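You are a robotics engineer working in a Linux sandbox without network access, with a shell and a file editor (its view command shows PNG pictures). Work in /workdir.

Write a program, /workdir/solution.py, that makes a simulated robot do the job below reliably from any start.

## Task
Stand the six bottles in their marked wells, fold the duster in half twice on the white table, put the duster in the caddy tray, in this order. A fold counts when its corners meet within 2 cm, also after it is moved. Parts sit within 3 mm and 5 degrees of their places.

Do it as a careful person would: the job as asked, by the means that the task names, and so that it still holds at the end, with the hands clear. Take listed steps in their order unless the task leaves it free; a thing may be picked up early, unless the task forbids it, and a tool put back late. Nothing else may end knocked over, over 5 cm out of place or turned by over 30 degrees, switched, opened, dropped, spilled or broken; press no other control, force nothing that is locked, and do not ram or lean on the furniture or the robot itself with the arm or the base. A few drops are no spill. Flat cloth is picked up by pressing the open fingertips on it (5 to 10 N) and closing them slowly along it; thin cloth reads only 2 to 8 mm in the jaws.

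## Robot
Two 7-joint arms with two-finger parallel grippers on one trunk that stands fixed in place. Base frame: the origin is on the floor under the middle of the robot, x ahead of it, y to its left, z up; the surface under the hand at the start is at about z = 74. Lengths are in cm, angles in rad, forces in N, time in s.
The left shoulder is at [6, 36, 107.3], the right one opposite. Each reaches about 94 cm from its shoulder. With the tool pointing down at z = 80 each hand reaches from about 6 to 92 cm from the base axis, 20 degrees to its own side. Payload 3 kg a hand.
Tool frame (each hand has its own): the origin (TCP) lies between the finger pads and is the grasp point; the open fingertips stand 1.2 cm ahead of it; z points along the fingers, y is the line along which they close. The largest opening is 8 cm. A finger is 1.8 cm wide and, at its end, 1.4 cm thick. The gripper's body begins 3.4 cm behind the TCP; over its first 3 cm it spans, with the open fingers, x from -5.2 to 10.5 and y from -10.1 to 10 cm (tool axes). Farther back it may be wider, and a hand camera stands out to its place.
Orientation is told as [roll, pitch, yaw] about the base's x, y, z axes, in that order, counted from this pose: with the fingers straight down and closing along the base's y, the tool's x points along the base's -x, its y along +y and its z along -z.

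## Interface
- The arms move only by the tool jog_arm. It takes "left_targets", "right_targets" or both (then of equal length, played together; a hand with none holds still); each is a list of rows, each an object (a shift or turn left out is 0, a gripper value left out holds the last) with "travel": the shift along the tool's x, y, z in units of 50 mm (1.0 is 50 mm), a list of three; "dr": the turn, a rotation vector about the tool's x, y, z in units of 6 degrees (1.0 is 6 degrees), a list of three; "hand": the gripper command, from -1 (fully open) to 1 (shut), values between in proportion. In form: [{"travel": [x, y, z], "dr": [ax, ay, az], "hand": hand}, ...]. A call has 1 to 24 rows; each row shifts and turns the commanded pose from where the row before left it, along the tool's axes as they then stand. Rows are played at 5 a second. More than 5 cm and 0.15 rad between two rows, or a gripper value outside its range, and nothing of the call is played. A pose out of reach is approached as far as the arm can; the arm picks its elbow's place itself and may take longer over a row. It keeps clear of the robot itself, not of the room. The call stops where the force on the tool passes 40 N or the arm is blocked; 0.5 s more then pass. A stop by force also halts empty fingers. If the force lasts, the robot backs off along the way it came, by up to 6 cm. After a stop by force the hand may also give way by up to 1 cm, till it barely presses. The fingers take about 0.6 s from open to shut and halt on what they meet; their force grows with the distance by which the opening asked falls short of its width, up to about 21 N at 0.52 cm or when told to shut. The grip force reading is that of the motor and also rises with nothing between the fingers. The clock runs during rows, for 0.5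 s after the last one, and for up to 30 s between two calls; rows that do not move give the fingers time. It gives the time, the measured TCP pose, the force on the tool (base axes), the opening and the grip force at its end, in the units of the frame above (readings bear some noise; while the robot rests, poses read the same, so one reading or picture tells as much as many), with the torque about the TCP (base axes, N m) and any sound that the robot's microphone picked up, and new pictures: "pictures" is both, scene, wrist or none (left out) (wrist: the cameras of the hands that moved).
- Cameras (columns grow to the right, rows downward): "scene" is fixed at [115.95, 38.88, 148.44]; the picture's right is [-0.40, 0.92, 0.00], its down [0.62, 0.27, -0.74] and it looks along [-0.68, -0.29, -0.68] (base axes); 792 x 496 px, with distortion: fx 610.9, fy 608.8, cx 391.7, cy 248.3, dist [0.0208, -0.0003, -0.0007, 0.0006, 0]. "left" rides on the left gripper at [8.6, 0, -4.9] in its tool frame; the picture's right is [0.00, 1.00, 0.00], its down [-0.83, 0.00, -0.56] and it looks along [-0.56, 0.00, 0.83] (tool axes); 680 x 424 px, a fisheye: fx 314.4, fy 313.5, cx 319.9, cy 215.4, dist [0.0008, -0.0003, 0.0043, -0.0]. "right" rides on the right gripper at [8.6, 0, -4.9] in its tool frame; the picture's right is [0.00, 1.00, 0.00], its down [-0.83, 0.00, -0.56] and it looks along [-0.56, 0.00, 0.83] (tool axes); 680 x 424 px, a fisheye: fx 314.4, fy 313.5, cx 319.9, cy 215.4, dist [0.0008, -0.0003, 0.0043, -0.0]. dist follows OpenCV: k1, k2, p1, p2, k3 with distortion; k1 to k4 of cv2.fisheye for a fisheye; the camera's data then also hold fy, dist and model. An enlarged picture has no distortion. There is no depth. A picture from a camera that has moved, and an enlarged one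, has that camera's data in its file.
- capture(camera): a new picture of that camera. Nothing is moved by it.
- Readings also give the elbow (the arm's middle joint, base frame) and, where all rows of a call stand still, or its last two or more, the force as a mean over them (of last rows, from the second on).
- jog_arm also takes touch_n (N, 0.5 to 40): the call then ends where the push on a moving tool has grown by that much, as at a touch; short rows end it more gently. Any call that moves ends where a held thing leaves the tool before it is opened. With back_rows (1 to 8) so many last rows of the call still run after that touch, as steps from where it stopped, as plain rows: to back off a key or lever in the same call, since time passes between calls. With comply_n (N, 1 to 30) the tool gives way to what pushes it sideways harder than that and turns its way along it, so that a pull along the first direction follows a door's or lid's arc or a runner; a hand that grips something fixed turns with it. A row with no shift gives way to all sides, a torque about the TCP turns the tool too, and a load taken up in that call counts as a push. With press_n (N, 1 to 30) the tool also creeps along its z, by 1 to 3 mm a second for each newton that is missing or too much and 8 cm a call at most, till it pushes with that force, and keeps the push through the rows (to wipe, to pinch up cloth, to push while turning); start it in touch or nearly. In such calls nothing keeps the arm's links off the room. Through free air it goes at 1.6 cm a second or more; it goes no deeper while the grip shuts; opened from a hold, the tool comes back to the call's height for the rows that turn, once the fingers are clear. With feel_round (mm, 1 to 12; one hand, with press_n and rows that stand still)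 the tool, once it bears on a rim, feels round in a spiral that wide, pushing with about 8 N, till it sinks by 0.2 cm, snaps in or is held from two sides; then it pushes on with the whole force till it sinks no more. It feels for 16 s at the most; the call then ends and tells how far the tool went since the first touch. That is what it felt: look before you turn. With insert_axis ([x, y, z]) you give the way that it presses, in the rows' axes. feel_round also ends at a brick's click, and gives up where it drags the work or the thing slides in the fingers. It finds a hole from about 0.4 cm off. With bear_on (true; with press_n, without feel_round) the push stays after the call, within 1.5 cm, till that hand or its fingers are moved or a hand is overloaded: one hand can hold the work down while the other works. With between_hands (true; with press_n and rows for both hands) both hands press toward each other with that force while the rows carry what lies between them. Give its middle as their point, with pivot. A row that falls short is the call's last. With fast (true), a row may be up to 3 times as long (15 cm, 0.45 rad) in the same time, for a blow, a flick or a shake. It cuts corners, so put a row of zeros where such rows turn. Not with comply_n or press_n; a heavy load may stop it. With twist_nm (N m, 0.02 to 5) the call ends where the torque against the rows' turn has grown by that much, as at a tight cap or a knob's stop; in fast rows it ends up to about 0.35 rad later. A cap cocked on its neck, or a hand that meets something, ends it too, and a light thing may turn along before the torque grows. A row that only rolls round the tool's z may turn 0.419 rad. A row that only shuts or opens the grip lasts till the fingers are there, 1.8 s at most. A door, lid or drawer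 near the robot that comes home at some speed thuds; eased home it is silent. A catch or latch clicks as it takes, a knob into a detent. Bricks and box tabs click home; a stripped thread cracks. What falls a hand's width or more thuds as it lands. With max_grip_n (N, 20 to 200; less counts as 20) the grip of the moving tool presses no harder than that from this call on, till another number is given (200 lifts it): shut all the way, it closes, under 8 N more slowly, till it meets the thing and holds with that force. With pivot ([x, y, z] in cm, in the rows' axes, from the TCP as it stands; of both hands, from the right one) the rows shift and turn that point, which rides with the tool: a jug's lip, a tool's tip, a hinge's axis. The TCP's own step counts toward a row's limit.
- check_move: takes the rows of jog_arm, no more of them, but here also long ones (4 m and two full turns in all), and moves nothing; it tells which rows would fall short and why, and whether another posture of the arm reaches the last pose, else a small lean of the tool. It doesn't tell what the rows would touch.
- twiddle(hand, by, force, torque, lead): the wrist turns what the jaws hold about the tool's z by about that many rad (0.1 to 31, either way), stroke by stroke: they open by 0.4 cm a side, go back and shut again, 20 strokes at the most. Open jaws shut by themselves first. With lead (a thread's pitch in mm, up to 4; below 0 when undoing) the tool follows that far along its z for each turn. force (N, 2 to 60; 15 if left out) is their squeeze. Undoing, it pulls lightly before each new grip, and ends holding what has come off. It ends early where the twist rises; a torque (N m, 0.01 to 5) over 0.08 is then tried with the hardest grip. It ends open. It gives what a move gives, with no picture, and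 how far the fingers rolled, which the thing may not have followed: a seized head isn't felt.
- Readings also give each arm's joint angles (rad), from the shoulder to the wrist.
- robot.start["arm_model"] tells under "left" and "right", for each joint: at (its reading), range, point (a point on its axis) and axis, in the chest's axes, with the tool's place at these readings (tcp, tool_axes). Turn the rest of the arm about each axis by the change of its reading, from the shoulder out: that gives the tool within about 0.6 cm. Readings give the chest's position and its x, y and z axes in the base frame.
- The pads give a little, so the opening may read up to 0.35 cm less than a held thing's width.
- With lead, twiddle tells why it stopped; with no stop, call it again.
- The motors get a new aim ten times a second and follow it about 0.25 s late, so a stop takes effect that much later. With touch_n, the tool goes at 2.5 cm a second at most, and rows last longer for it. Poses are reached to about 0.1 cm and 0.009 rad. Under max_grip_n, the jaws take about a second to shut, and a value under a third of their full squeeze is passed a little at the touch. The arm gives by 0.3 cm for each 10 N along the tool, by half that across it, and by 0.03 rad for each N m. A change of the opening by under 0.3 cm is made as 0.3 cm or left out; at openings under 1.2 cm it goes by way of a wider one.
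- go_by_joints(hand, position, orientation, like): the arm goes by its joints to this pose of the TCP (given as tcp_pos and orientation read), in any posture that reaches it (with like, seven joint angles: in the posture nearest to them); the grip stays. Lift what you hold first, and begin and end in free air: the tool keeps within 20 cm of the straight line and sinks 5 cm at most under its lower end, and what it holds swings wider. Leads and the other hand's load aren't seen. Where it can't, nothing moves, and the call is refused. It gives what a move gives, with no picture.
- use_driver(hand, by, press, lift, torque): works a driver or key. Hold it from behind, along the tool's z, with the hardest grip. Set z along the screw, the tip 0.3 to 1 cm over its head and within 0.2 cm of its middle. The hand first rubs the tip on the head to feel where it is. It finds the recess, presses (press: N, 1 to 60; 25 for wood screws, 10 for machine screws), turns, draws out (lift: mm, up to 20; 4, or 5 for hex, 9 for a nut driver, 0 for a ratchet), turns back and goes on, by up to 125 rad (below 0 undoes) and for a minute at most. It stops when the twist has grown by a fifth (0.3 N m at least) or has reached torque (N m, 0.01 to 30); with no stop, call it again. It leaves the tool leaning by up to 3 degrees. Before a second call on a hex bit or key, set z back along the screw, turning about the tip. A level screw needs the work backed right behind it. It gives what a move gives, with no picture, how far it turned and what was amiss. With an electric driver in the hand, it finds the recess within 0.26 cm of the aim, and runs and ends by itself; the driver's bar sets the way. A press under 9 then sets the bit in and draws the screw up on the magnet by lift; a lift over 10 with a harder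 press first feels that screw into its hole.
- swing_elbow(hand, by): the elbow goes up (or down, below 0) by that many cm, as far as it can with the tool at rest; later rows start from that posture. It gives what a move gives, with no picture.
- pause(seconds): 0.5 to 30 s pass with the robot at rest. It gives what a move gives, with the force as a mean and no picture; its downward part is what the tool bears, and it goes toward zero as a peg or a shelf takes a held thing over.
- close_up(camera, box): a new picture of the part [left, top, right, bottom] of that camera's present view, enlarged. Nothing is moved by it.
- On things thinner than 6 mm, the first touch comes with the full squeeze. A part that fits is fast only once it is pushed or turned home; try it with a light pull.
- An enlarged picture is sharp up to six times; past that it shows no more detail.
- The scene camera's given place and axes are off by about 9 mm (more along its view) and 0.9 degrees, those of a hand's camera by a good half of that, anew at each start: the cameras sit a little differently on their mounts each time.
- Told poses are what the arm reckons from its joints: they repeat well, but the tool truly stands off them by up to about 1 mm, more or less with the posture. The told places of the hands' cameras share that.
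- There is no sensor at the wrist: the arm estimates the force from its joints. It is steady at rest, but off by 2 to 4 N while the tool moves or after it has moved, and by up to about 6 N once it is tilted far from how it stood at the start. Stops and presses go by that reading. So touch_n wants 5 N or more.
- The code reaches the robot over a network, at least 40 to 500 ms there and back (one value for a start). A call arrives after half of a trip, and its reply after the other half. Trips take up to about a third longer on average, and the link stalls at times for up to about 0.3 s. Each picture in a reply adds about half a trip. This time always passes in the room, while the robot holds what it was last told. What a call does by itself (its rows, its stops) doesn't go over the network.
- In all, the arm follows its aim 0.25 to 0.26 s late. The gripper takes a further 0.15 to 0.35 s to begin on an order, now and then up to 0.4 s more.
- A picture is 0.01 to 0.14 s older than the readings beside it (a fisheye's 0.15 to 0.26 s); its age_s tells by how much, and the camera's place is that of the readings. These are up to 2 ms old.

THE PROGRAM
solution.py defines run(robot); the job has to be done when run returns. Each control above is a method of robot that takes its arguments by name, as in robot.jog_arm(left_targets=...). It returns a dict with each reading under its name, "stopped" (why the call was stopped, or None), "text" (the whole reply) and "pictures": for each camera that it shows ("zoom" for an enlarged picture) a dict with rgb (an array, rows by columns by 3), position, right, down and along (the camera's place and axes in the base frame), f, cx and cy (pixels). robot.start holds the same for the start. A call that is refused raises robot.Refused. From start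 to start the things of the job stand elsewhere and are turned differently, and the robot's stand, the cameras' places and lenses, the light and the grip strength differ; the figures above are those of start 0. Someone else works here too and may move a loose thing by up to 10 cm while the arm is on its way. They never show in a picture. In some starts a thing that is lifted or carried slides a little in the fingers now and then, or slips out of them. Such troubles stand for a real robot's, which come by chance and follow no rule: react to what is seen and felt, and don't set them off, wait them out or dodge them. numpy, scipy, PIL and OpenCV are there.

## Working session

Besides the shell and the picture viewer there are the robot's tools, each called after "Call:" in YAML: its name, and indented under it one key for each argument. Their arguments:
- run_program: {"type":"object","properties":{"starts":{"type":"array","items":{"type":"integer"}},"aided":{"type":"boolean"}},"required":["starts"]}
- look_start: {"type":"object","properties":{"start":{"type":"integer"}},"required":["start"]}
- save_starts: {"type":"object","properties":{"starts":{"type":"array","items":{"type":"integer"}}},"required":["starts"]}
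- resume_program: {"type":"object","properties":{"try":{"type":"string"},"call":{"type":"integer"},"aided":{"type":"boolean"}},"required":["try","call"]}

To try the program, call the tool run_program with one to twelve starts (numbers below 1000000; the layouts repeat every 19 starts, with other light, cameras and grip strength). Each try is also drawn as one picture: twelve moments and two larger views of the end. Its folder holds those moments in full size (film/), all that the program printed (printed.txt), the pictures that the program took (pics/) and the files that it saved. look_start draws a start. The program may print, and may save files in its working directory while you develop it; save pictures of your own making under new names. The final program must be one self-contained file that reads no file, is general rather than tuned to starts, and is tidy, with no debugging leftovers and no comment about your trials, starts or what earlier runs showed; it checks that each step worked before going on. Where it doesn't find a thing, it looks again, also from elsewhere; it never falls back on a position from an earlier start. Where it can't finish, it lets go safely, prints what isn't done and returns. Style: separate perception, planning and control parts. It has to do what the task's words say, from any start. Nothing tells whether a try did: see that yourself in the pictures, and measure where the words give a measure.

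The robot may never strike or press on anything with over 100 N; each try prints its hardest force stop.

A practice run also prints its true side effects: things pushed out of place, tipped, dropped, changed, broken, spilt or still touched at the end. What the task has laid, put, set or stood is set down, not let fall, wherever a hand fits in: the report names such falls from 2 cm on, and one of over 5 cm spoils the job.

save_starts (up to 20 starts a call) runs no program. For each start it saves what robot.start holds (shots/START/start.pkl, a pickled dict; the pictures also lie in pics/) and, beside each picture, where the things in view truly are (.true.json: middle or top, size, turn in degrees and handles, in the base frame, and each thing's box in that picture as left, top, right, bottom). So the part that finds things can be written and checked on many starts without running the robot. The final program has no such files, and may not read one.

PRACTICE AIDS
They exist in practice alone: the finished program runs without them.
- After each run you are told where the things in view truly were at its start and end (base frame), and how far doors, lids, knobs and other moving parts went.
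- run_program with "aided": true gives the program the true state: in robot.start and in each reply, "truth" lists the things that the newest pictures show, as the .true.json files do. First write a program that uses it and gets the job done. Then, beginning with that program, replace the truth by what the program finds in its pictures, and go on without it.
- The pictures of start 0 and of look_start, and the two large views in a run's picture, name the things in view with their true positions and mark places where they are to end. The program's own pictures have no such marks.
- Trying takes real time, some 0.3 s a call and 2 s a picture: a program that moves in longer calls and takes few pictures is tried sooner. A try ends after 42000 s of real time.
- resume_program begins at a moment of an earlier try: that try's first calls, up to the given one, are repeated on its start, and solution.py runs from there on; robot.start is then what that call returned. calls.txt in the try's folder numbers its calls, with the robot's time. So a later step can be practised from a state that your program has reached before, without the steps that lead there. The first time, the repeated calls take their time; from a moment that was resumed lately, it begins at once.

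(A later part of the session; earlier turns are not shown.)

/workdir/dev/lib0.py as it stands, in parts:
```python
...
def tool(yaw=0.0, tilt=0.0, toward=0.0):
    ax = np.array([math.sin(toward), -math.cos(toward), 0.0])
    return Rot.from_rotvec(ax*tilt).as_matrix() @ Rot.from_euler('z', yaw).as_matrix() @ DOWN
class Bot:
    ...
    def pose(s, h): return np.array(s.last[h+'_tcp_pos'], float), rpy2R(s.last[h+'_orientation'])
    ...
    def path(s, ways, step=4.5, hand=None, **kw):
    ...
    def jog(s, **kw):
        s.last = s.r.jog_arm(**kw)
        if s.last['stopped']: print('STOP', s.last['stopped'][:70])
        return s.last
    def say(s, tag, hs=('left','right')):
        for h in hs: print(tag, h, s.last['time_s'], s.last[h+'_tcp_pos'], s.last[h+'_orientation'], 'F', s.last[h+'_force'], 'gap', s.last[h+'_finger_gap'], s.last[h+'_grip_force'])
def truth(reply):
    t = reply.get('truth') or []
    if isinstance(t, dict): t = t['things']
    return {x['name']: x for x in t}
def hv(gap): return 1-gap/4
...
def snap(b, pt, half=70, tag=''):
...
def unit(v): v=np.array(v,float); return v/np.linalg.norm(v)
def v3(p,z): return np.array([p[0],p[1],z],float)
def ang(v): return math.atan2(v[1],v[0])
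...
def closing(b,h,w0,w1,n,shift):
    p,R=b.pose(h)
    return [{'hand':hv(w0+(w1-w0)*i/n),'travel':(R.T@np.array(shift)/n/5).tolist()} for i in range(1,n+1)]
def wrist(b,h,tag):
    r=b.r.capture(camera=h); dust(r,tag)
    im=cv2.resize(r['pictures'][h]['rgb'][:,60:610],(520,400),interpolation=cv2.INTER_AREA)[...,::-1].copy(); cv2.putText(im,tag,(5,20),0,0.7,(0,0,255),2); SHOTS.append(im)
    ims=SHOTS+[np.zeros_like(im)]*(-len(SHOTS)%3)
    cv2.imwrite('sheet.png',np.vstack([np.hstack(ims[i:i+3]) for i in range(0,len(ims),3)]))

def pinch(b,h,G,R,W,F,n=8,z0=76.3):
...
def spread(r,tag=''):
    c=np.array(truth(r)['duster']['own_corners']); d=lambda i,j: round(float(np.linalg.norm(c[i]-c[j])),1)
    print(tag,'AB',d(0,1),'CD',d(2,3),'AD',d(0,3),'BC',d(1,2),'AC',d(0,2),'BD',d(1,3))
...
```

View /workdir/runs/022_start0/sheet.png

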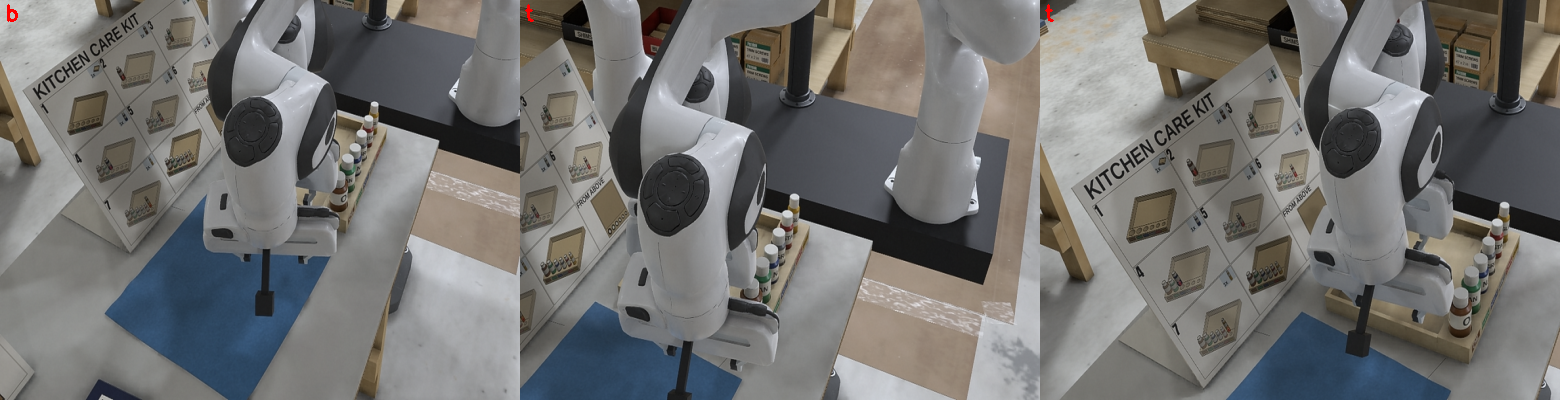

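```bash
cd /workdir; for n in 010 011 012 013 014 015 017 018 019 020; do echo "== $n $(grep -E '^OFF|^DD' runs/${n}_start0/solution.py | tr '\n' ' ')"; grep -E "corners|AB" runs/${n}_start0/printed.txt | cut -c1-135; done
```

```text
== 010 
== 011 
closed corners [[62.7, 13.8, 74.1], [62.5, 13.4, 74.3], [59.3, -11.9, 74.2], [60.1, -13.2, 74.1]] top 77.3 open 0.46 {'centre': [68.2, 
half corners [[63.1, 13.8, 74.1], [61.3, 10.3, 74.4], [59.1, -9.7, 74.2], [60.6, -13.3, 74.1]] top 81.6 open 0.43 {'centre': [67.8, -0.
top corners [[63.4, 13.7, 74.1], [60.9, 8.2, 74.4], [58.9, -7.3, 74.2], [60.8, -13.3, 74.2]] top 83.4 open 0.41 {'centre': [67.6, -0.3,
end corners [[63.4, 13.7, 74.1], [60.9, 8.2, 74.4], [58.9, -7.3, 74.1], [60.7, -13.4, 74.2]] top 80.1 open 0.44 {'centre': [68.1, -0.5,
end corners [[63.4, 13.7, 74.1], [60.9, 8.2, 74.4], [58.9, -7.3, 74.1], [60.7, -13.4, 74.2]] top 80.1 open 0.44 {'centre': [68.1, -0.5,
== 012 
closed corners [[62.9, 12.9, 74.1], [62.8, 12.3, 74.3], [59.7, -10.9, 74.3], [60.5, -12.4, 74.1]] top 77.4 open 0.42 {'centre': [68.2, 
half corners [[61.8, 9.7, 74.1], [61.6, 8.9, 74.3], [59.4, -8.1, 74.2], [60.3, -9.6, 74.1]] top 83.1 open 0.34 {'centre': [67.8, -0.4, 
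top corners [[60.9, -4.9, 75.3], [60.6, -3.8, 76.9], [60.5, -7.0, 76.6], [61.3, -5.6, 75.1]] top 91.5 open 0.1 {'centre': [67.3, -5.9, 
down corners [[61.7, -4.1, 74.1], [61.0, -1.8, 74.1], [60.1, -3.2, 74.3], [61.5, -4.9, 74.1]] top 78.2 open 0.25 {'centre': [68.5, 2.7,
end corners [[61.7, -4.1, 74.1], [61.0, -1.8, 74.1], [60.1, -3.2, 74.3], [61.5, -4.9, 74.1]] top 77.0 open 0.28 {'centre': [68.5, 2.9, 
end corners [[61.7, -4.1, 74.1], [61.0, -1.8, 74.1], [60.1, -3.2, 74.3], [61.5, -4.9, 74.1]] top 77.0 open 0.28 {'centre': [68.5, 2.9, 
== 013 OFF,SH,W,F,N=7.3,-0.5,7.5,18,5 
closed corners [[63.2, 12.1, 74.1], [63.0, 11.8, 74.3], [59.9, -10.8, 74.2], [60.6, -11.0, 74.1]] top 78.0 open 0.39 {'centre': [68.5, 
top corners [[61.1, -4.1, 74.3], [64.4, -1.8, 75.2], [60.0, -7.0, 77.2], [60.7, -6.1, 77.0]] top 90.6 open 0.09 {'centre': [67.3, -6.7,
end corners [[62.1, 0.1, 74.2], [65.2, 2.8, 74.1], [61.3, -3.9, 74.2], [62.1, -4.0, 74.1]] top 77.1 open 0.24 {'centre': [68.9, 2.2, 75
 AB 4.1 CD 0.8 AD 4.1 BC 7.8 AC 4.1 BD 7.5
== 014 OFF,SH,W,F,N=11.5,-0.5,7.5,9,8 
closed corners [[64.5, 13.1, 74.1], [64.1, 13.0, 74.3], [60.9, -12.1, 74.2], [61.6, -12.2, 74.1]] top 77.7 open 0.42 {'centre': [68.9, 
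top corners [[65.2, -2.8, 74.1], [64.4, -3.6, 74.4], [65.4, -9.6, 75.1], [64.0, -7.5, 75.7]] top 91.1 open 0.12 {'centre': [69.2, -7.1,
end corners [[65.1, -2.6, 74.1], [64.6, -3.5, 74.1], [61.8, -4.1, 75.2], [62.8, -3.9, 75.0]] top 77.6 open 0.25 {'centre': [69.6, 2.3, 
 AB 1.0 CD 1.0 AD 2.8 BC 3.1 AC 3.8 BD 2.1
== 015 OFF,SH,W,F,N=4,-0.5,7.5,9,8 
closed corners [[62.4, 11.6, 74.1], [62.0, 11.5, 74.4], [59.0, -9.9, 74.3], [60.0, -10.9, 74.1]] top 77.4 open 0.4 {'centre': [68.1, -0
top corners [[60.4, -4.5, 76.6], [60.1, -4.1, 76.8], [59.2, -6.7, 78.1], [60.4, -5.2, 76.4]] top 91.4 open 0.09 {'centre': [66.8, -6.6,
end corners [[60.7, -2.5, 74.3], [60.7, -2.4, 74.1], [58.7, -1.2, 74.1], [61.0, -3.6, 74.3]] top 76.3 open 0.28 {'centre': [68.1, 3.3, 
 AB 0.2 CD 3.3 AD 1.1 BC 2.3 AC 2.4 BD 1.3
== 017 OFF,DD=6.5,4.0 
closed corners [[64.1, 13.8, 74.3], [63.9, 13.9, 75.1], [59.3, -14.2, 74.2], [60.0, -14.4, 74.1]] top 76.9 open 0.47 {'centre': [68.2, 
top corners [[62.4, 2.4, 85.4], [62.2, 2.9, 86.2], [59.3, -14.5, 74.2], [60.0, -14.7, 74.1]] top 88.8 open 0.29 {'centre': [67.7, -4.3,
down corners [[60.8, -8.9, 74.8], [60.6, -8.6, 75.5], [59.3, -14.5, 74.2], [60.0, -14.7, 74.1]] top 78.0 open 0.24 {'centre': [67.2, -8
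open corners [[60.0, -9.6, 74.9], [59.9, -9.6, 76.1], [59.3, -14.5, 74.2], [60.0, -14.7, 74.1]] top 77.4 open 0.24 {'centre': [67.2, -8
end corners [[60.0, -9.3, 74.7], [59.5, -10.4, 76.2], [59.3, -14.5, 74.2], [60.0, -14.7, 74.1]] top 77.1 open 0.24 {'centre': [67.2, -8
 AB 1.9 CD 0.7 AD 5.4 BC 4.6 AC 5.3 BD 4.8
end corners [[60.0, -9.3, 74.7], [59.5, -10.4, 76.2], [59.3, -14.5, 74.2], [60.0, -14.7, 74.1]] top 77.1 open 0.24 {'centre': [67.2, -8
== 018 OFF,DD=7.0,4.5 
hang corners [[71.4, 18.2, 82.6], [61.9, 16.9, 98.8], [61.6, 14.8, 74.3], [66.0, 8.1, 74.2]] top 102.0 open 0.15 {'centre': [67.6, 13.6
half corners [[68.4, 10.7, 76.0], [61.6, -1.7, 83.3], [61.7, 15.4, 74.1], [66.0, 8.0, 74.2]] top 85.9 open 0.29 {'centre': [67.1, 4.5, 
half corners [[68.4, 10.7, 76.0], [61.6, -1.7, 83.3], [61.7, 15.4, 74.1], [66.0, 8.0, 74.2]] top 85.9 open 0.29 {'centre': [67.1, 4.5, 
down corners [[68.2, 11.6, 75.3], [66.7, 8.1, 75.5], [62.2, 16.0, 74.1], [66.3, 8.4, 74.1]] top 78.9 open 0.22 {'centre': [68.2, 7.1, 7
end corners [[68.3, 12.2, 75.3], [66.6, 9.1, 75.6], [61.9, 16.9, 74.1], [66.4, 9.8, 74.1]] top 78.6 open 0.25 {'centre': [68.2, 7.7, 75
 AB 3.5 CD 8.4 AD 3.3 BC 9.2 AC 8.0 BD 1.7
end corners [[68.3, 12.2, 75.3], [66.6, 9.1, 75.6], [61.9, 16.9, 74.1], [66.4, 9.8, 74.1]] top 78.6 open 0.25 {'centre': [68.2, 7.7, 75
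== 019 OFF,SH,W,F,N,TR=4.5,0,5.5,16,6,0 
closed corners [[62.2, 12.6, 74.1], [61.8, 12.3, 74.4], [59.3, -11.3, 74.2], [60.1, -11.5, 74.1]] top 77.3 open 0.43 {'centre': [68.1, 
top corners [[58.8, -6.0, 76.7], [59.7, -3.7, 76.5], [57.0, -7.4, 79.3], [59.4, -6.8, 77.7]] top 91.4 open 0.11 {'centre': [66.2, -5.8,
end corners [[59.2, -3.7, 74.5], [60.5, -0.3, 74.1], [58.5, -3.0, 74.9], [61.0, -3.9, 75.2]] top 77.3 open 0.25 {'centre': [67.5, 2.4, 
 AB 3.7 CD 2.7 AD 1.9 BC 3.5 AC 1.1 BD 3.8
== 020 OFF,SH,W,F,N,TR=6,0,6,13,10,0 
closed corners [[62.4, 12.4, 74.1], [62.1, 12.3, 74.4], [59.5, -11.6, 74.2], [60.2, -11.8, 74.1]] top 77.2 open 0.43 {'centre': [68.3, 
top corners [[60.5, -4.3, 74.3], [60.6, -1.7, 76.5], [60.1, -5.6, 77.1], [61.1, -5.4, 76.7]] top 90.8 open 0.08 {'centre': [67.3, -5.9,
end corners [[60.4, -5.2, 74.1], [59.5, -1.9, 74.1], [60.2, -2.4, 74.6], [61.2, -3.0, 74.4]] top 76.7 open 0.27 {'centre': [68.3, 2.6, 
 AB 3.4 CD 1.2 AD 2.4 BC 1.0 AC 2.9 BD 2.0
```

```bash
cd /workdir; cat > dev/e11.py <<'EOF'
def run(robot):
    b = Bot(robot); r=robot.capture(camera='scene'); b.sc=r['pictures']['scene']; T = truth(r)
    A,B,C,D=[v3(c,0) for c in T['duster']['own_corners']]
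    L=(A+B)/2; Rr=(C+D)/2; v=unit(L-Rr); u=np.array([v[1],-v[0],0]); yaw=ang(u)
    M=(L+Rr)/2+u*OFF+v*SH; h='left'; R=tool(yaw)
    b.path({'right':[([45,-38,112],tool(0))],'left':[(v3(M,84)+[0,6,0],R)]},hand=hv(W))
    g=pinch(b,h,M,R,W,F,n=N,z0=75.8)
    snap(b,v3(M,76),90,'closed')
    b.path({h:[(v3(M,88),R),(v3(M-v*3,92.5),R),(v3(M-v*11,93),R)]},step=2); b.jog(left_targets=[{}]*2); b.say('top',[h])
    snap(b,v3(M-v*10,82),110,'top')
    b.path({h:[(v3(M-v*9,91),R),(v3(M+v*5,85),R)]},step=1.5)
    snap(b,v3(M,78),100,'mid')
    b.path({h:[(v3(M+v*16,78),R),(v3(M+v*19,76.8),R)]},step=1.5)
    snap(b,v3(M+v*12,76),90,'down')
    b.jog(**{h+'_targets':[{'hand':hv(W)}]})
    b.path({h:[(b.pose(h)[0]+[0,0,12],R)]},step=3)
    snap(b,v3(M+v*12,76),90,'end'); r=robot.capture(camera='scene'); spread(r)
    wrist(b,h,'end')
EOF
(cat dev/lib0.py; echo "OFF,SH,W,F,N=5,0,6,15,8"; cat dev/e11.py) > solution.py
```

```text
(no output)
```

Call:
resume_program:
  try: "009_start0"
  call: 84
  aided: true

```text
start 0: the program ran to its end; ended at 172 s after 19 calls; force stops 0; side effects: none; picture: runs/023_start0/film.png
truly, at the start (base frame, cm): wood oil bottle middle [63.5, 20.4, 78.3], turned 177.0 degrees; door cleaner bottle middle [69.1, 19.8, 78.3], turned -100.0 degrees; navy paint bottle middle [30.7, 20.5, 77.8], turned 26.0 degrees; grey paint bottle middle [79.6, 19.3, 77.8], turned -15.0 degrees; cherry stain bottle middle [54.0, 21.7, 78.0], turned 157.0 degrees; wood glue bottle middle [48.1, 24.3, 78.3], turned 165.0 degrees; duster middle [71.2, -0.4, 74.1], its own corners [[87.3, 12.7, 74.1], [58.2, 15.8, 74.2], [54.8, -13.7, 74.1], [84.4, -16.8, 74.2]], 100% lying open; white table top [84.0, -6.0, 74.0], turned -180.0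 degrees; caddy tray top [39.5, 0.9, 74.6], turned -180.0 degrees; leaflet middle [51.8, -27.9, 87.3], turned 176.0 degrees; care caddy middle [39.5, 3.3, 75.5], turned -180.0 degrees
truly, at the end (base frame, cm): wood oil bottle middle [49.6, 13.7, 78.9], turned 177.0 degrees; door cleaner bottle middle [45.0, 13.8, 78.9], turned -100.0 degrees; navy paint bottle middle [40.7, 13.8, 78.4], turned 26.0 degrees; grey paint bottle middle [36.6, 13.7, 78.4], turned -15.0 degrees; cherry stain bottle middle [32.6, 13.9, 78.6], turned 156.0 degrees; wood glue bottle middle [28.8, 13.9, 78.9], turned 165.0 degrees; duster middle [68.4, 13.3, 74.9], its own corners [[59.1, 7.8, 74.1], [61.3, 8.6, 74.1], [59.6, 8.9, 74.6], [60.7, 8.4, 74.4]], 27% lying open; white table top [84.0, -6.0, 74.0], turned -180.0 degrees; caddy tray top [39.5, 0.9, 74.6], turned -180.0 degrees; leaflet middle [51.8, -27.9, 87.3], turned 176.0 degrees; brown mailer right inner wall middle [96.8, 11.2, 74.1], turned to 0.0 degrees (shut 90.0, open 0.0); care caddy middle [39.5, 3.3, 75.5], turned -180.0 degrees; brown mailer right wall top middle [100.5, 11.2, 74.1], turned to 0.0 degrees (shut 90.0, open 0.0); paint sample block middle [95.7, -4.5, 74.9], turned -87.0 degrees; brown mailer right outer wall middle [104.2, 11.2, 74.1], turned to -0.0 degrees (shut 90.0, open 0.0); brown mailer right front ear middle [105.5, 20.2, 74.1], turned to -0.0 degrees (shut 90.0, open 0.0)
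truly, parts that move: brown mailer right inner wall turns from 90 (shut) to 0 (open) degrees: 0 at the start, 0 to 0 on the way, 0 at the end; brown mailer right wall top turns from 90 (shut) to 0 (open) degrees: 0 at the start, 0 to 0 on the way, 0 at the end; brown mailer right outer wall turns from 90 (shut) to 0 (open) degrees: -0 at the start, -0 to -0 on the way, -0 at the end; brown mailer right back ear turns from 90 (shut) to 0 (open) degrees: 0 at the start, 0 to 0 on the way, 0 at the end; brown mailer right front ear turns from 90 (shut) to 0 (open) degrees: -0 at the start, -0 to -0 on the way, -0 at the end
press left 151.4 [66.33, -0.21, 75.43] [0.0, -0.004, -0.114] F [-3.0, -0.1, 14.7] gap 6.03 0.0
STOP stopped in row 6 (left hand): the held thing left the tool; the comman
closed left 153.9 [66.47, -0.21, 75.5] [-0.004, -0.004, -0.115] F [0.2, 0.0, 1.3] gap 1.26 3.0
closed left 155.8 [66.61, -0.28, 75.41] [-0.004, -0.012, -0.115] F [-2.1, 0.3, 15.4] gap 0.9 19.6
closed corners [[62.5, 13.0, 74.1], [62.2, 12.8, 74.4], [59.5, -11.5, 74.2], [60.2, -11.7, 74.1]] top 77.1 open 0.44 {'centre': [68.4, -0.1, 74.4]}
top left 160.8 [64.93, -10.92, 92.25] [-0.002, 0.009, -0.117] F [0.8, 1.5, -1.0] gap 0.67 14.5
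top corners [[57.1, -8.2, 78.7], [59.2, -7.8, 78.7], [58.1, -10.9, 79.8], [58.8, -9.4, 79.4]] top 93.2 open 0.1 {'centre': [65.5, -11.0, 84.9]}
mid corners [[58.0, 1.1, 74.1], [60.5, 1.5, 74.1], [58.7, 2.2, 74.4], [59.7, 1.4, 74.4]] top 85.7 open 0.16 {'centre': [67.1, 2.1, 78.7]}
down corners [[59.1, 7.9, 74.1], [61.4, 8.7, 74.1], [59.7, 9.0, 74.6], [60.7, 8.5, 74.4]] top 77.8 open 0.24 {'centre': [68.4, 13.2, 75.1]}
end corners [[59.1, 7.8, 74.1], [61.3, 8.6, 74.1], [59.6, 8.9, 74.6], [60.7, 8.4, 74.4]] top 77.0 open 0.27 {'centre': [68.4, 13.3, 74.9]}
 AB 2.3 CD 1.2 AD 1.7 BC 1.8 AC 1.3 BD 0.7
end corners [[59.1, 7.8, 74.1], [61.3, 8.6, 74.1], [59.6, 8.9, 74.6], [60.7, 8.4, 74.4]] top 77.0 open 0.27 {'centre': [68.4, 13.3, 74.9]}
```

View /workdir/runs/023_start0/sheet.png

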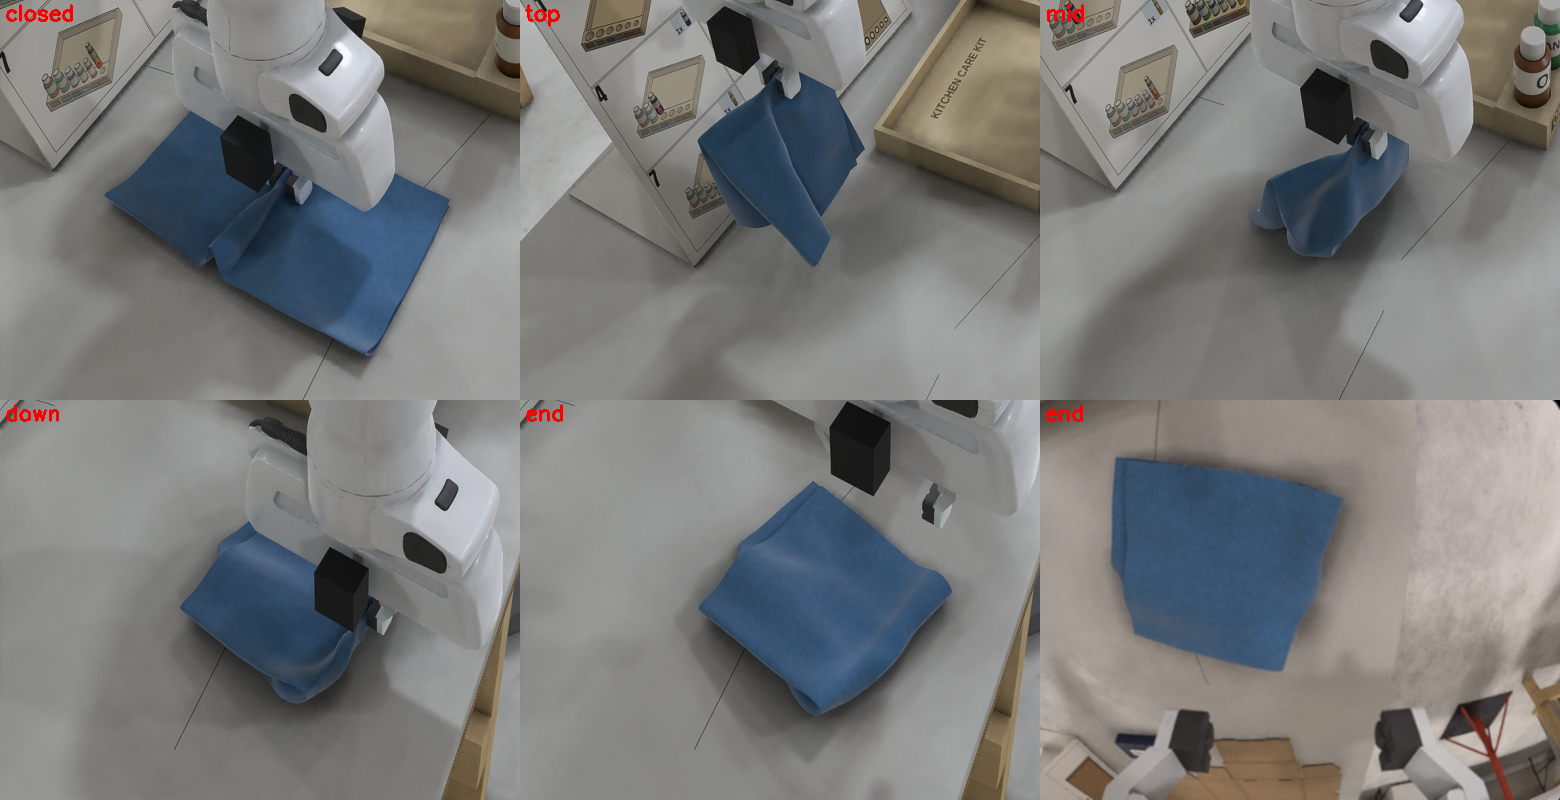

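```bash
cd /workdir; tail -2 runs/023_start0/calls.txt; cat > dev/e12.py <<'EOF'
def run(robot):
    b = Bot(robot); r=robot.capture(camera='scene'); b.sc=r['pictures']['scene']; T = truth(r)
    c=v3(np.mean(T['duster']['own_corners'],axis=0),0); yaw=-0.11
    u=np.array([math.cos(yaw),math.sin(yaw),0]); v=np.array([-u[1],u[0],0]); h='left'; R=tool(yaw)
    M=c+u*OFF+v*DD
    g=pinch(b,h,M,R,W,F,n=N,z0=76.2)
    snap(b,v3(M,76),80,'closed')
    R=tool(math.pi/2); y=0.9-7.4+OFF
    b.path({h:[(v3(M+v*3,84),None),(v3(M+v*5,92),None),([45,y,94],tool(0.8)),([27,y,93],R)]},step=2.5); b.jog(left_targets=[{}]*2); b.say('top',[h])
    snap(b,[27,y,85],100,'top')
    b.path({h:[([28,y,88],R),([36,y,83],R),([42,y,78.5],R),([43,y,77.5],R)]},step=1.5)
    snap(b,[40,0,78],80,'down')
    b.jog(**{h+'_targets':[{'hand':hv(W)}]})
    b.path({h:[(b.pose(h)[0]+[0,0,12],R)]},step=3)
    snap(b,[40,0,78],80,'end'); r=robot.capture(camera='scene'); spread(r)
    wrist(b,h,'end')
EOF
(cat dev/lib0.py; echo "OFF,DD,W,F,N=5,5.8,7.5,20,10"; cat dev/e12.py) > solution.py
```

```text
102 171.5 s capture
103 171.8 s capture
```

Call:
resume_program:
  try: "023_start0"
  call: 103
  aided: true

```text
start 0: the program ran to its end; ended at 199 s after 17 calls; force stops 0; side effects: none; picture: runs/024_start0/film.png
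truly, at the start (base frame, cm): wood oil bottle middle [63.5, 20.4, 78.3], turned 177.0 degrees; door cleaner bottle middle [69.1, 19.8, 78.3], turned -100.0 degrees; navy paint bottle middle [30.7, 20.5, 77.8], turned 26.0 degrees; grey paint bottle middle [79.6, 19.3, 77.8], turned -15.0 degrees; cherry stain bottle middle [54.0, 21.7, 78.0], turned 157.0 degrees; wood glue bottle middle [48.1, 24.3, 78.3], turned 165.0 degrees; duster middle [71.2, -0.4, 74.1], its own corners [[87.3, 12.7, 74.1], [58.2, 15.8, 74.2], [54.8, -13.7, 74.1], [84.4, -16.8, 74.2]], 100% lying open; white table top [84.0, -6.0, 74.0], turned -180.0 degrees; caddy tray top [39.5, 0.9, 74.6], turned -180.0 degrees; leaflet middle [51.8, -27.9, 87.3], turned 176.0 degrees; care caddy middle [39.5, 3.3, 75.5], turned -180.0 degrees
truly, at the end (base frame, cm): wood oil bottle middle [49.6, 13.7, 78.9], turned 177.0 degrees; door cleaner bottle middle [45.0, 13.8, 78.9], turned -100.0 degrees; navy paint bottle middle [40.7, 13.8, 78.4], turned 26.0 degrees; grey paint bottle middle [36.6, 13.7, 78.4], turned -15.0 degrees; cherry stain bottle middle [32.6, 13.9, 78.6], turned 156.0 degrees; wood glue bottle middle [28.8, 13.9, 78.9], turned 165.0 degrees; duster middle [42.0, 0.8, 76.2], its own corners [[41.3, -7.9, 74.7], [39.9, -5.0, 74.8], [45.6, -6.4, 74.7], [42.8, -5.7, 74.7]], 18% lying open; white table top [84.0, -6.0, 74.0], turned -180.0 degrees; caddy tray top [39.5, 0.9, 74.6], turned -180.0 degrees; care caddy middle [39.5, 3.3, 75.5], turned -180.0 degrees; leaflet middle [51.8, -27.9, 87.3], turned 176.0 degrees
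truly, parts that move: brown mailer right inner wall turns from 90 (shut) to 0 (open) degrees: 0 at the start, 0 to 0 on the way, 0 at the end; brown mailer right wall top turns from 90 (shut) to 0 (open) degrees: 0 at the start, 0 to 0 on the way, 0 at the end; brown mailer right outer wall turns from 90 (shut) to 0 (open) degrees: -0 at the start, -0 to -0 on the way, -0 at the end; brown mailer right back ear turns from 90 (shut) to 0 (open) degrees: 0 at the start, 0 to 0 on the way, 0 at the end; brown mailer right front ear turns from 90 (shut) to 0 (open) degrees: -0 at the start, -0 to -0 on the way, -0 at the end
press left 175.1 [65.87, 13.61, 75.6] [-0.006, 0.0, -0.115] F [-3.0, -1.1, 20.2] gap 7.49 0.0
STOP stopped in row 7 (left hand): the held thing left the tool; the comman
closed left 179.9 [66.09, 13.49, 75.74] [-0.007, -0.001, -0.11] F [-0.2, 0.0, 3.4] gap 2.26 0.0
closed left 182.1 [66.29, 13.42, 75.65] [-0.009, -0.011, -0.11] F [0.0, -0.6, 20.2] gap 0.7 16.7
closed corners [[60.0, 10.2, 74.1], [62.4, 10.8, 74.1], [60.7, 11.2, 74.9], [61.7, 11.0, 74.6]] top 78.5 open 0.18 {'centre': [68.7, 13.3, 75.1]}
top left 190.4 [26.93, -1.51, 92.4] [0.012, -0.002, 1.569] F [1.1, -0.8, -0.1] gap 0.61 14.8
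top corners [[27.9, -8.0, 88.9], [27.4, -5.1, 87.9], [29.9, -5.9, 89.8], [28.0, -5.8, 89.0]] top 94.1 open 0.13 {'centre': [27.1, 0.8, 90.0]}
down corners [[41.5, -7.9, 75.1], [40.4, -5.0, 74.9], [46.0, -5.9, 75.2], [42.9, -5.8, 74.8]] top 79.5 open 0.15 {'centre': [42.3, 0.9, 76.3]}
end corners [[41.3, -7.9, 74.7], [39.9, -5.0, 74.8], [45.6, -6.4, 74.7], [42.8, -5.7, 74.7]] top 79.3 open 0.18 {'centre': [42.0, 0.8, 76.2]}
 AB 3.2 CD 2.9 AD 2.7 BC 5.9 AC 4.6 BD 3.0
end corners [[41.3, -7.9, 74.7], [39.9, -5.0, 74.8], [45.6, -6.4, 74.7], [42.8, -5.7, 74.7]] top 79.3 open 0.18 {'centre': [42.0, 0.8, 76.2]}
```

View /workdir/runs/024_start0/sheet.png

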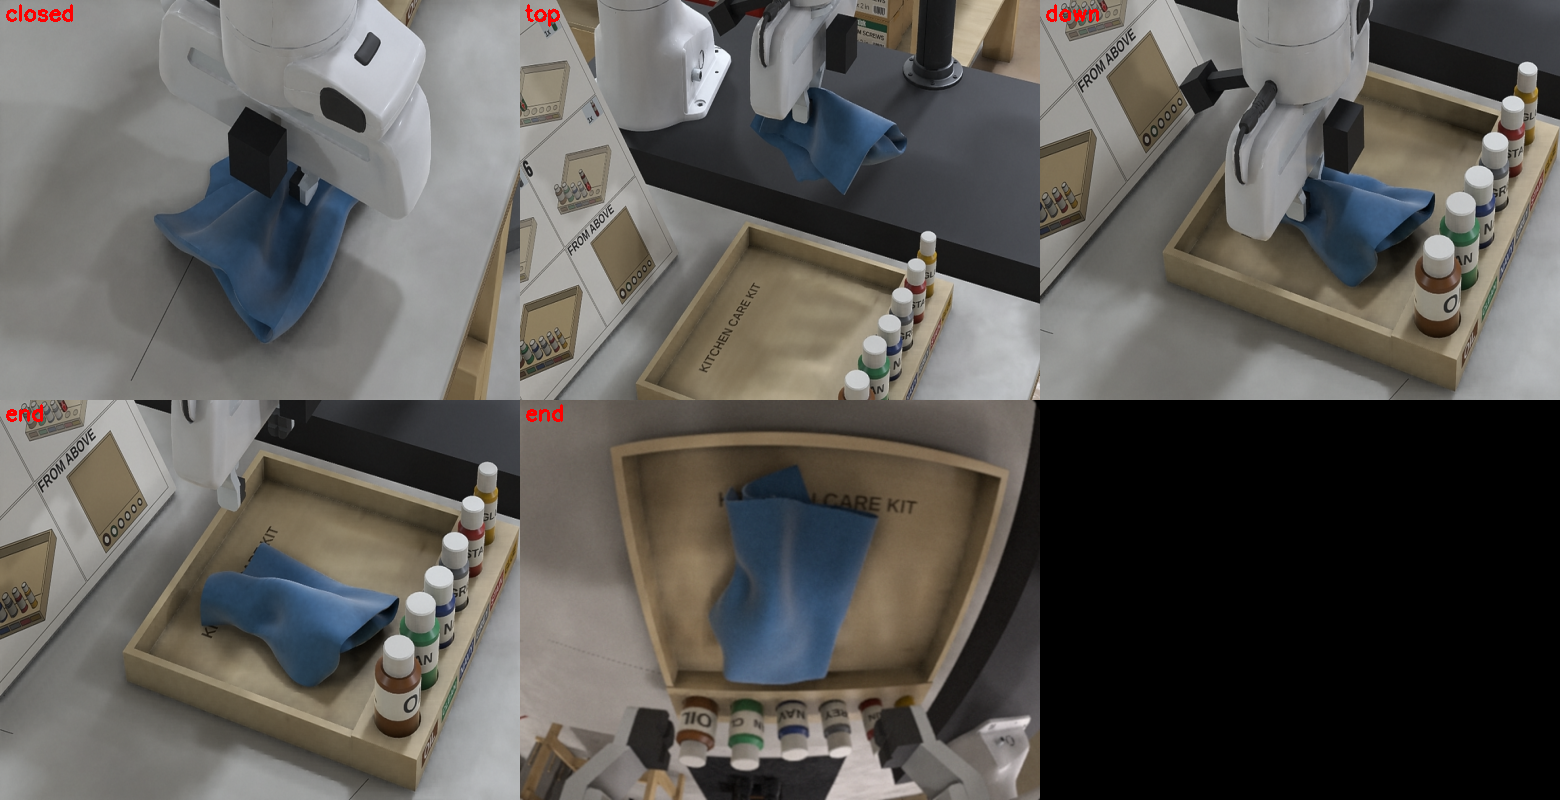

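```bash
cd /workdir; cat >> dev/lib0.py <<'EOF'
def rot(axis,a): return Rot.from_rotvec(unit(axis)*a).as_matrix()
def pinch2(b,G,R,W,F,n=8,z0=76.0):
    hs=list(G)
    b.path({h:[(v3(G[h],82),R[h]),(v3(G[h],z0),R[h])] for h in hs},hand=hv(W))
    for i in range(4):
        b.jog(**{h+'_targets':[{}]*4 for h in hs},press_n=F); b.say('press',hs)
        if min(b.last[h+'_force'][2] for h in hs)>F-3: break
    step=W/n
    for i in range(4):
        Ws={h:b.last[h+'_finger_gap'] for h in hs}; m=max(2,round(max(Ws.values())/step))
        b.jog(**{h+'_targets':closing(b,h,Ws[h],0,m,[0,0,0])+[{'hand':1}]*2 for h in hs},press_n=F); b.say('closed',hs)
        if not b.last['stopped']: break
EOF
cat > dev/e13.py <<'EOF'
def run(robot):
    b = Bot(robot); r=robot.capture(camera='scene'); b.sc=r['pictures']['scene']; T = truth(r)
    edge=T['white table']['top'][1]+33
    A,B,C,D=[v3(c,0) for c in T['duster']['own_corners']]
    M=(A+B+C+D)/4
    u=unit(A-B+D-C); v=unit(A-D+B-C); yaw=ang(u); W=4.0
    side={'left':1,'right':-1}; ROLL=0.2
    def tl(h,yaw,pitch=0): return rot([0,1,0],-pitch)@tool(yaw-side[h]*math.pi/2,ROLL,yaw-side[h]*math.pi/2)
    R={h:tl(h,yaw) for h in side}
    G={h: M+v*side[h]*10 for h in side}
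    b.path({h:[(v3(G[h]+v*side[h]*2,106),R[h]),(v3(G[h],90),R[h])] for h in side},hand=hv(W)); b.say('pre')
    pinch2(b,G,R,W,7,n=6)
    snap(b,v3(M,76),130,'closed')
    Y=edge+3.5-14.85
    def at(x,z,pitch): return {h:([x,Y+side[h]*10,z],tl(h,0,pitch)) for h in side}
    b.path({h:[(v3(G[h],91),R[h]),at(77,92,0.3)[h]] for h in side},step=2); b.say('top')
    snap(b,[75,Y,82],150,'top')
    b.path({h:[at(76,90,0.3)[h],at(68,85,0.3)[h],at(59.5,78,0.2)[h],at(58,76.8,0.2)[h]] for h in side},step=1.5); b.say('end')
    snap(b,[64,Y,76],130,'down')
    b.jog(**{h+'_targets':[{'hand':hv(W)}] for h in side})
    b.path({h:[(b.pose(h)[0]+[0,0,12],None)] for h in side},step=2.5)
    b.path({'left':[([62,30,100],tool(0))],'right':[([45,-38,112],tool(0))]})
    snap(b,[64,Y,76],130,'end'); wrist(b,'left','end'); spread(robot.capture(camera='scene'))
EOF
(cat dev/lib0.py; cat dev/e13.py) > solution.py
```

```text
(no output)
```

Call:
resume_program:
  try: "006_start0"
  call: 68
  aided: true

```text
start 0: the program ran to its end; ended at 137 s after 16 calls; force stops 0; side effects: none; picture: runs/025_start0/film.png
truly, at the start (base frame, cm): wood oil bottle middle [63.5, 20.4, 78.3], turned 177.0 degrees; door cleaner bottle middle [69.1, 19.8, 78.3], turned -100.0 degrees; navy paint bottle middle [30.7, 20.5, 77.8], turned 26.0 degrees; grey paint bottle middle [79.6, 19.3, 77.8], turned -15.0 degrees; cherry stain bottle middle [54.0, 21.7, 78.0], turned 157.0 degrees; wood glue bottle middle [48.1, 24.3, 78.3], turned 165.0 degrees; duster middle [71.2, -0.4, 74.1], its own corners [[87.3, 12.7, 74.1], [58.2, 15.8, 74.2], [54.8, -13.7, 74.1], [84.4, -16.8, 74.2]], 100% lying open; white table top [84.0, -6.0, 74.0], turned -180.0 degrees; caddy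 tray top [39.5, 0.9, 74.6], turned -180.0 degrees; leaflet middle [51.8, -27.9, 87.3], turned 176.0 degrees; care caddy middle [39.5, 3.3, 75.5], turned -180.0 degrees
truly, at the end (base frame, cm): wood oil bottle middle [49.6, 13.7, 78.9], turned 177.0 degrees; door cleaner bottle middle [45.0, 13.8, 78.9], turned -100.0 degrees; navy paint bottle middle [40.7, 13.8, 78.4], turned 26.0 degrees; grey paint bottle middle [36.6, 13.7, 78.4], turned -15.0 degrees; cherry stain bottle middle [32.6, 13.9, 78.6], turned 156.0 degrees; wood glue bottle middle [28.8, 13.9, 78.9], turned 165.0 degrees; duster middle [64.3, 15.6, 74.2], its own corners [[71.4, 30.1, 73.2], [70.8, 30.0, 73.0], [71.3, 0.9, 74.1], [71.6, 0.8, 74.3]], 52% lying open; white table top [84.0, -6.0, 74.0], turned -180.0 degrees; caddy tray top [39.5, 0.9, 74.6], turned -180.0 degrees; leaflet middle [51.8, -27.9, 87.3], turned 176.0 degrees; care caddy middle [39.5, 3.3, 75.5], turned -180.0 degrees
truly, parts that move: brown mailer right inner wall turns from 90 (shut) to 0 (open) degrees: 0 at the start, 0 to 0 on the way, 0 at the end; brown mailer right wall top turns from 90 (shut) to 0 (open) degrees: 0 at the start, 0 to 0 on the way, 0 at the end; brown mailer right outer wall turns from 90 (shut) to 0 (open) degrees: -0 at the start, -0 to -0 on the way, -0 at the end; brown mailer right back ear turns from 90 (shut) to 0 (open) degrees: 0 at the start, 0 to 0 on the way, 0 at the end; brown mailer right front ear turns from 90 (shut) to 0 (open) degrees: -0 at the start, -0 to -0 on the way, -0 at the end; brown mailer right lid wing turns from 90 (shut) to 0 (open) degrees: 0 at the start, 0 to 0 on the way, 0 at the end
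pre left 113.2 [72.21, 9.38, 89.97] [0.0, -0.199, -1.677] F [1.8, -1.5, 0.0] gap 3.97 0.1
pre right 113.2 [70.11, -10.45, 89.95] [0.0, -0.199, 1.466] F [-1.3, -1.5, -0.8] gap 4.0 0.0
press left 116.3 [72.26, 9.19, 75.51] [0.002, -0.199, -1.677] F [1.0, -0.3, 4.7] gap 3.97 0.0
press right 116.3 [70.22, -10.2, 75.47] [0.0, -0.199, 1.466] F [-1.0, -0.9, 8.1] gap 4.02 0.1
closed left 121.0 [72.31, 9.22, 75.51] [0.002, -0.206, -1.679] F [0.4, -2.0, 7.7] gap 0.22 20.8
closed right 121.0 [70.33, -10.18, 75.5] [-0.004, -0.208, 1.466] F [-0.9, -0.4, 6.9] gap 0.22 21.0
closed corners [[85.7, 12.9, 74.1], [60.1, 15.5, 74.2], [57.1, -14.0, 74.1], [82.7, -16.6, 74.2]] top 76.0 open 0.89 {'centre': [71.4, -0.4, 74.2]}
top left 125.3 [76.88, 25.52, 91.64] [0.304, -0.187, -1.63] F [0.1, -3.5, -0.9] gap 0.21 20.9
top right 125.3 [76.9, 5.74, 91.37] [-0.295, -0.187, 1.627] F [-0.8, 3.2, 0.4] gap 0.22 20.4
top corners [[78.1, 30.4, 77.0], [75.7, 29.6, 76.6], [76.5, 1.4, 76.4], [77.7, 1.3, 76.7]] top 91.6 open 0.09 {'centre': [77.5, 15.8, 83.8]}
end left 130.1 [58.04, 25.64, 76.73] [0.206, -0.197, -1.609] F [2.4, -5.6, 1.1] gap 0.21 21.4
end right 130.1 [58.07, 5.69, 76.72] [-0.209, -0.197, 1.618] F [-0.3, 3.7, 0.4] gap 0.22 21.0
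down corners [[71.5, 30.1, 73.2], [71.0, 30.0, 73.0], [71.2, 1.0, 74.1], [71.5, 0.9, 74.3]] top 76.8 open 0.47 {'centre': [64.4, 15.8, 74.4]}
end corners [[71.4, 30.1, 73.2], [70.8, 30.0, 73.0], [71.3, 0.9, 74.1], [71.6, 0.8, 74.3]] top 75.4 open 0.52 {'centre': [64.3, 15.6, 74.2]}
end corners [[71.4, 30.1, 73.2], [70.8, 30.0, 73.0], [71.3, 0.9, 74.1], [71.6, 0.8, 74.3]] top 75.4 open 0.52 {'centre': [64.3, 15.6, 74.2]}
 AB 0.6 CD 0.4 AD 29.3 BC 29.1 AC 29.2 BD 29.2
```

View /workdir/runs/025_start0/sheet.png

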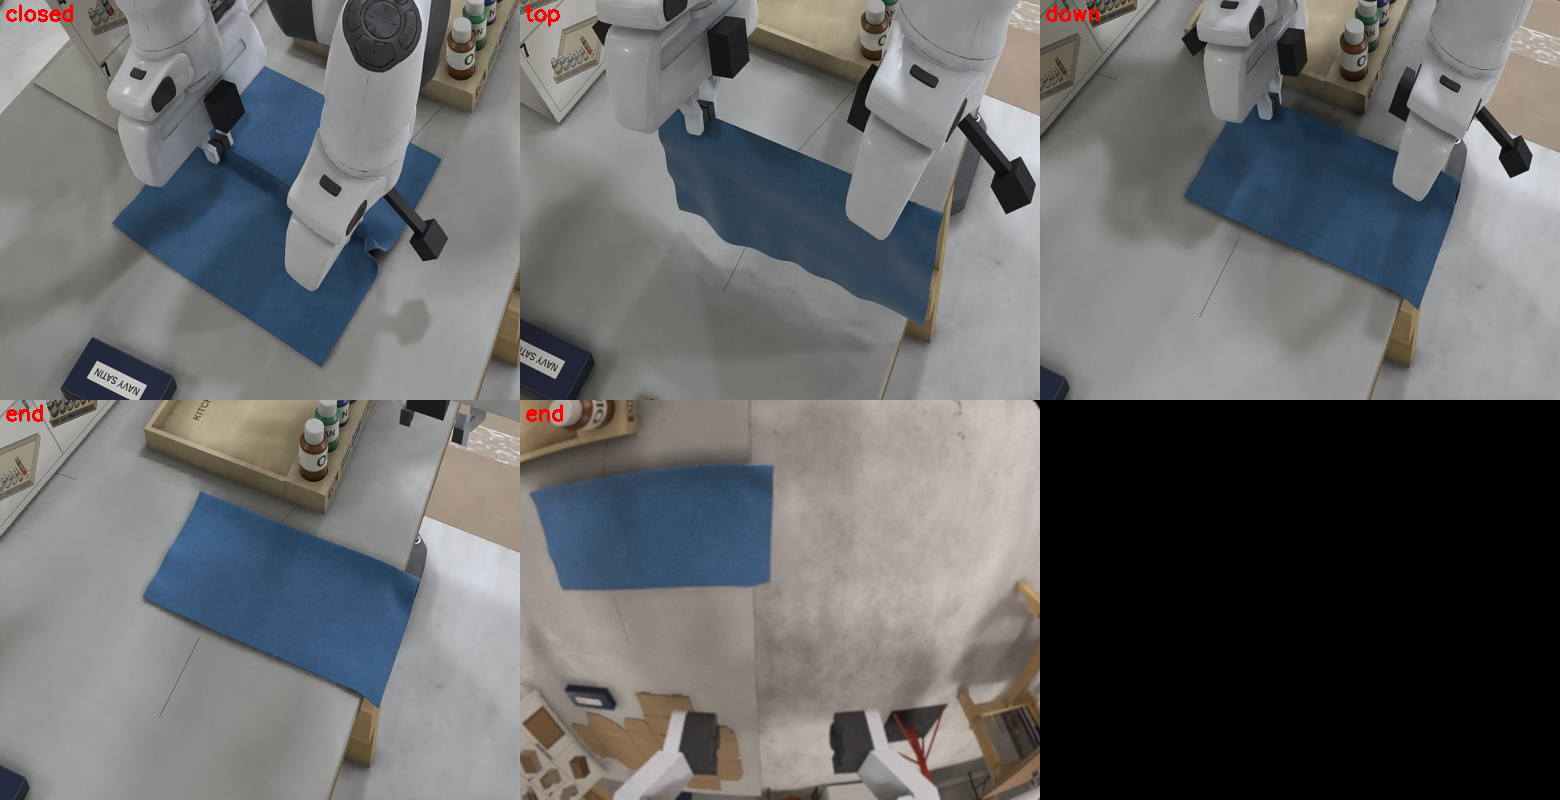

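```bash
cd /workdir; tail -1 runs/025_start0/calls.txt; cat > dev/e14.py <<'EOF'
def corners(robot): return [np.array(c) for c in truth(robot.capture(camera='scene'))['duster']['own_corners']]
def run(robot):
    b = Bot(robot); r=robot.capture(camera='scene'); b.sc=r['pictures']['scene']; T = truth(r)
    edge=T['white table']['top'][1]+33; h='left'
    A,B,C,D=corners(robot); X=(A[0]+B[0])/2-OFF
    def P(y,z,t,x=None,yaw=0):
        R=tool(yaw,t,yaw-math.pi/2); return (np.array([X if x is None else x,edge+y,z])-1.2*R[:,2],R)
    b.path({h:[P(8,88,0.8),P(6,74.5,1.3)]},hand=hv(5)); b.say('pre',[h]); print(b.last['left_joint angles'])
    b.path({h:[P(0.4,74.3,1.3)]},step=1.5)
    snap(b,[X,edge,75],70,'open')
    b.jog(left_targets=[{'hand':1}]); b.say('shut',[h])
    b.path({h:[P(4,84,1.0),P(5,102,0.5)]},step=2); b.jog(left_targets=[{}]*2)
    snap(b,[X,edge+3,88],150,'hang')
    b.path({h:[P(4,94,0.3),P(-4,92,0.1),P(-14,86,0),P(-22,78,0)]},step=2); b.say('laid',[h])
    snap(b,[X,edge-10,76],120,'laid')
    A,B,C,D=corners(robot); K=(C+D)/2; ov=math.hypot(K[1]-edge,74.2-K[2]); print('over',ov)
    y=-22-max(0,ov-3.2)
    b.path({h:[P(y,78,0)]},step=1)
    A,B,C,D=corners(robot); K=(C+D)/2; ov=math.hypot(K[1]-edge,74.2-K[2]); print('over',ov)
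    x1=K[0]-OFF; y1=ov-2.7; yc=(y+y1)/2; r=(y1-y)/2
    way=[]
    for f in np.linspace(0,1,9)[1:]:
        a=f*math.pi
        way.append(P(yc-r*math.cos(a),78+(76.1-78)*f+(r-3)*math.sin(a),1.3*f,X+(x1-X)*f))
    b.path({h:way[:4]},step=2); snap(b,[X,edge-8,78],100,'apex')
    b.path({h:way[4:]},step=1.5); b.say('down',[h])
    snap(b,[X,edge-5,76],80,'down')
    b.jog(left_targets=[{'hand':hv(1.6)}])
    b.path({h:[P(y1+4,76.1,1.3,x1)]},step=1.2)
    b.path({h:[P(y1+8,76.1,1.3,x1)]},hand=hv(6))
    snap(b,[X,edge-5,76],80,'end'); spread(robot.capture(camera='scene'))
EOF
(cat dev/lib0.py; echo "OFF=6"; cat dev/e14.py) > solution.py
```

```text
84 137.1 s capture
```

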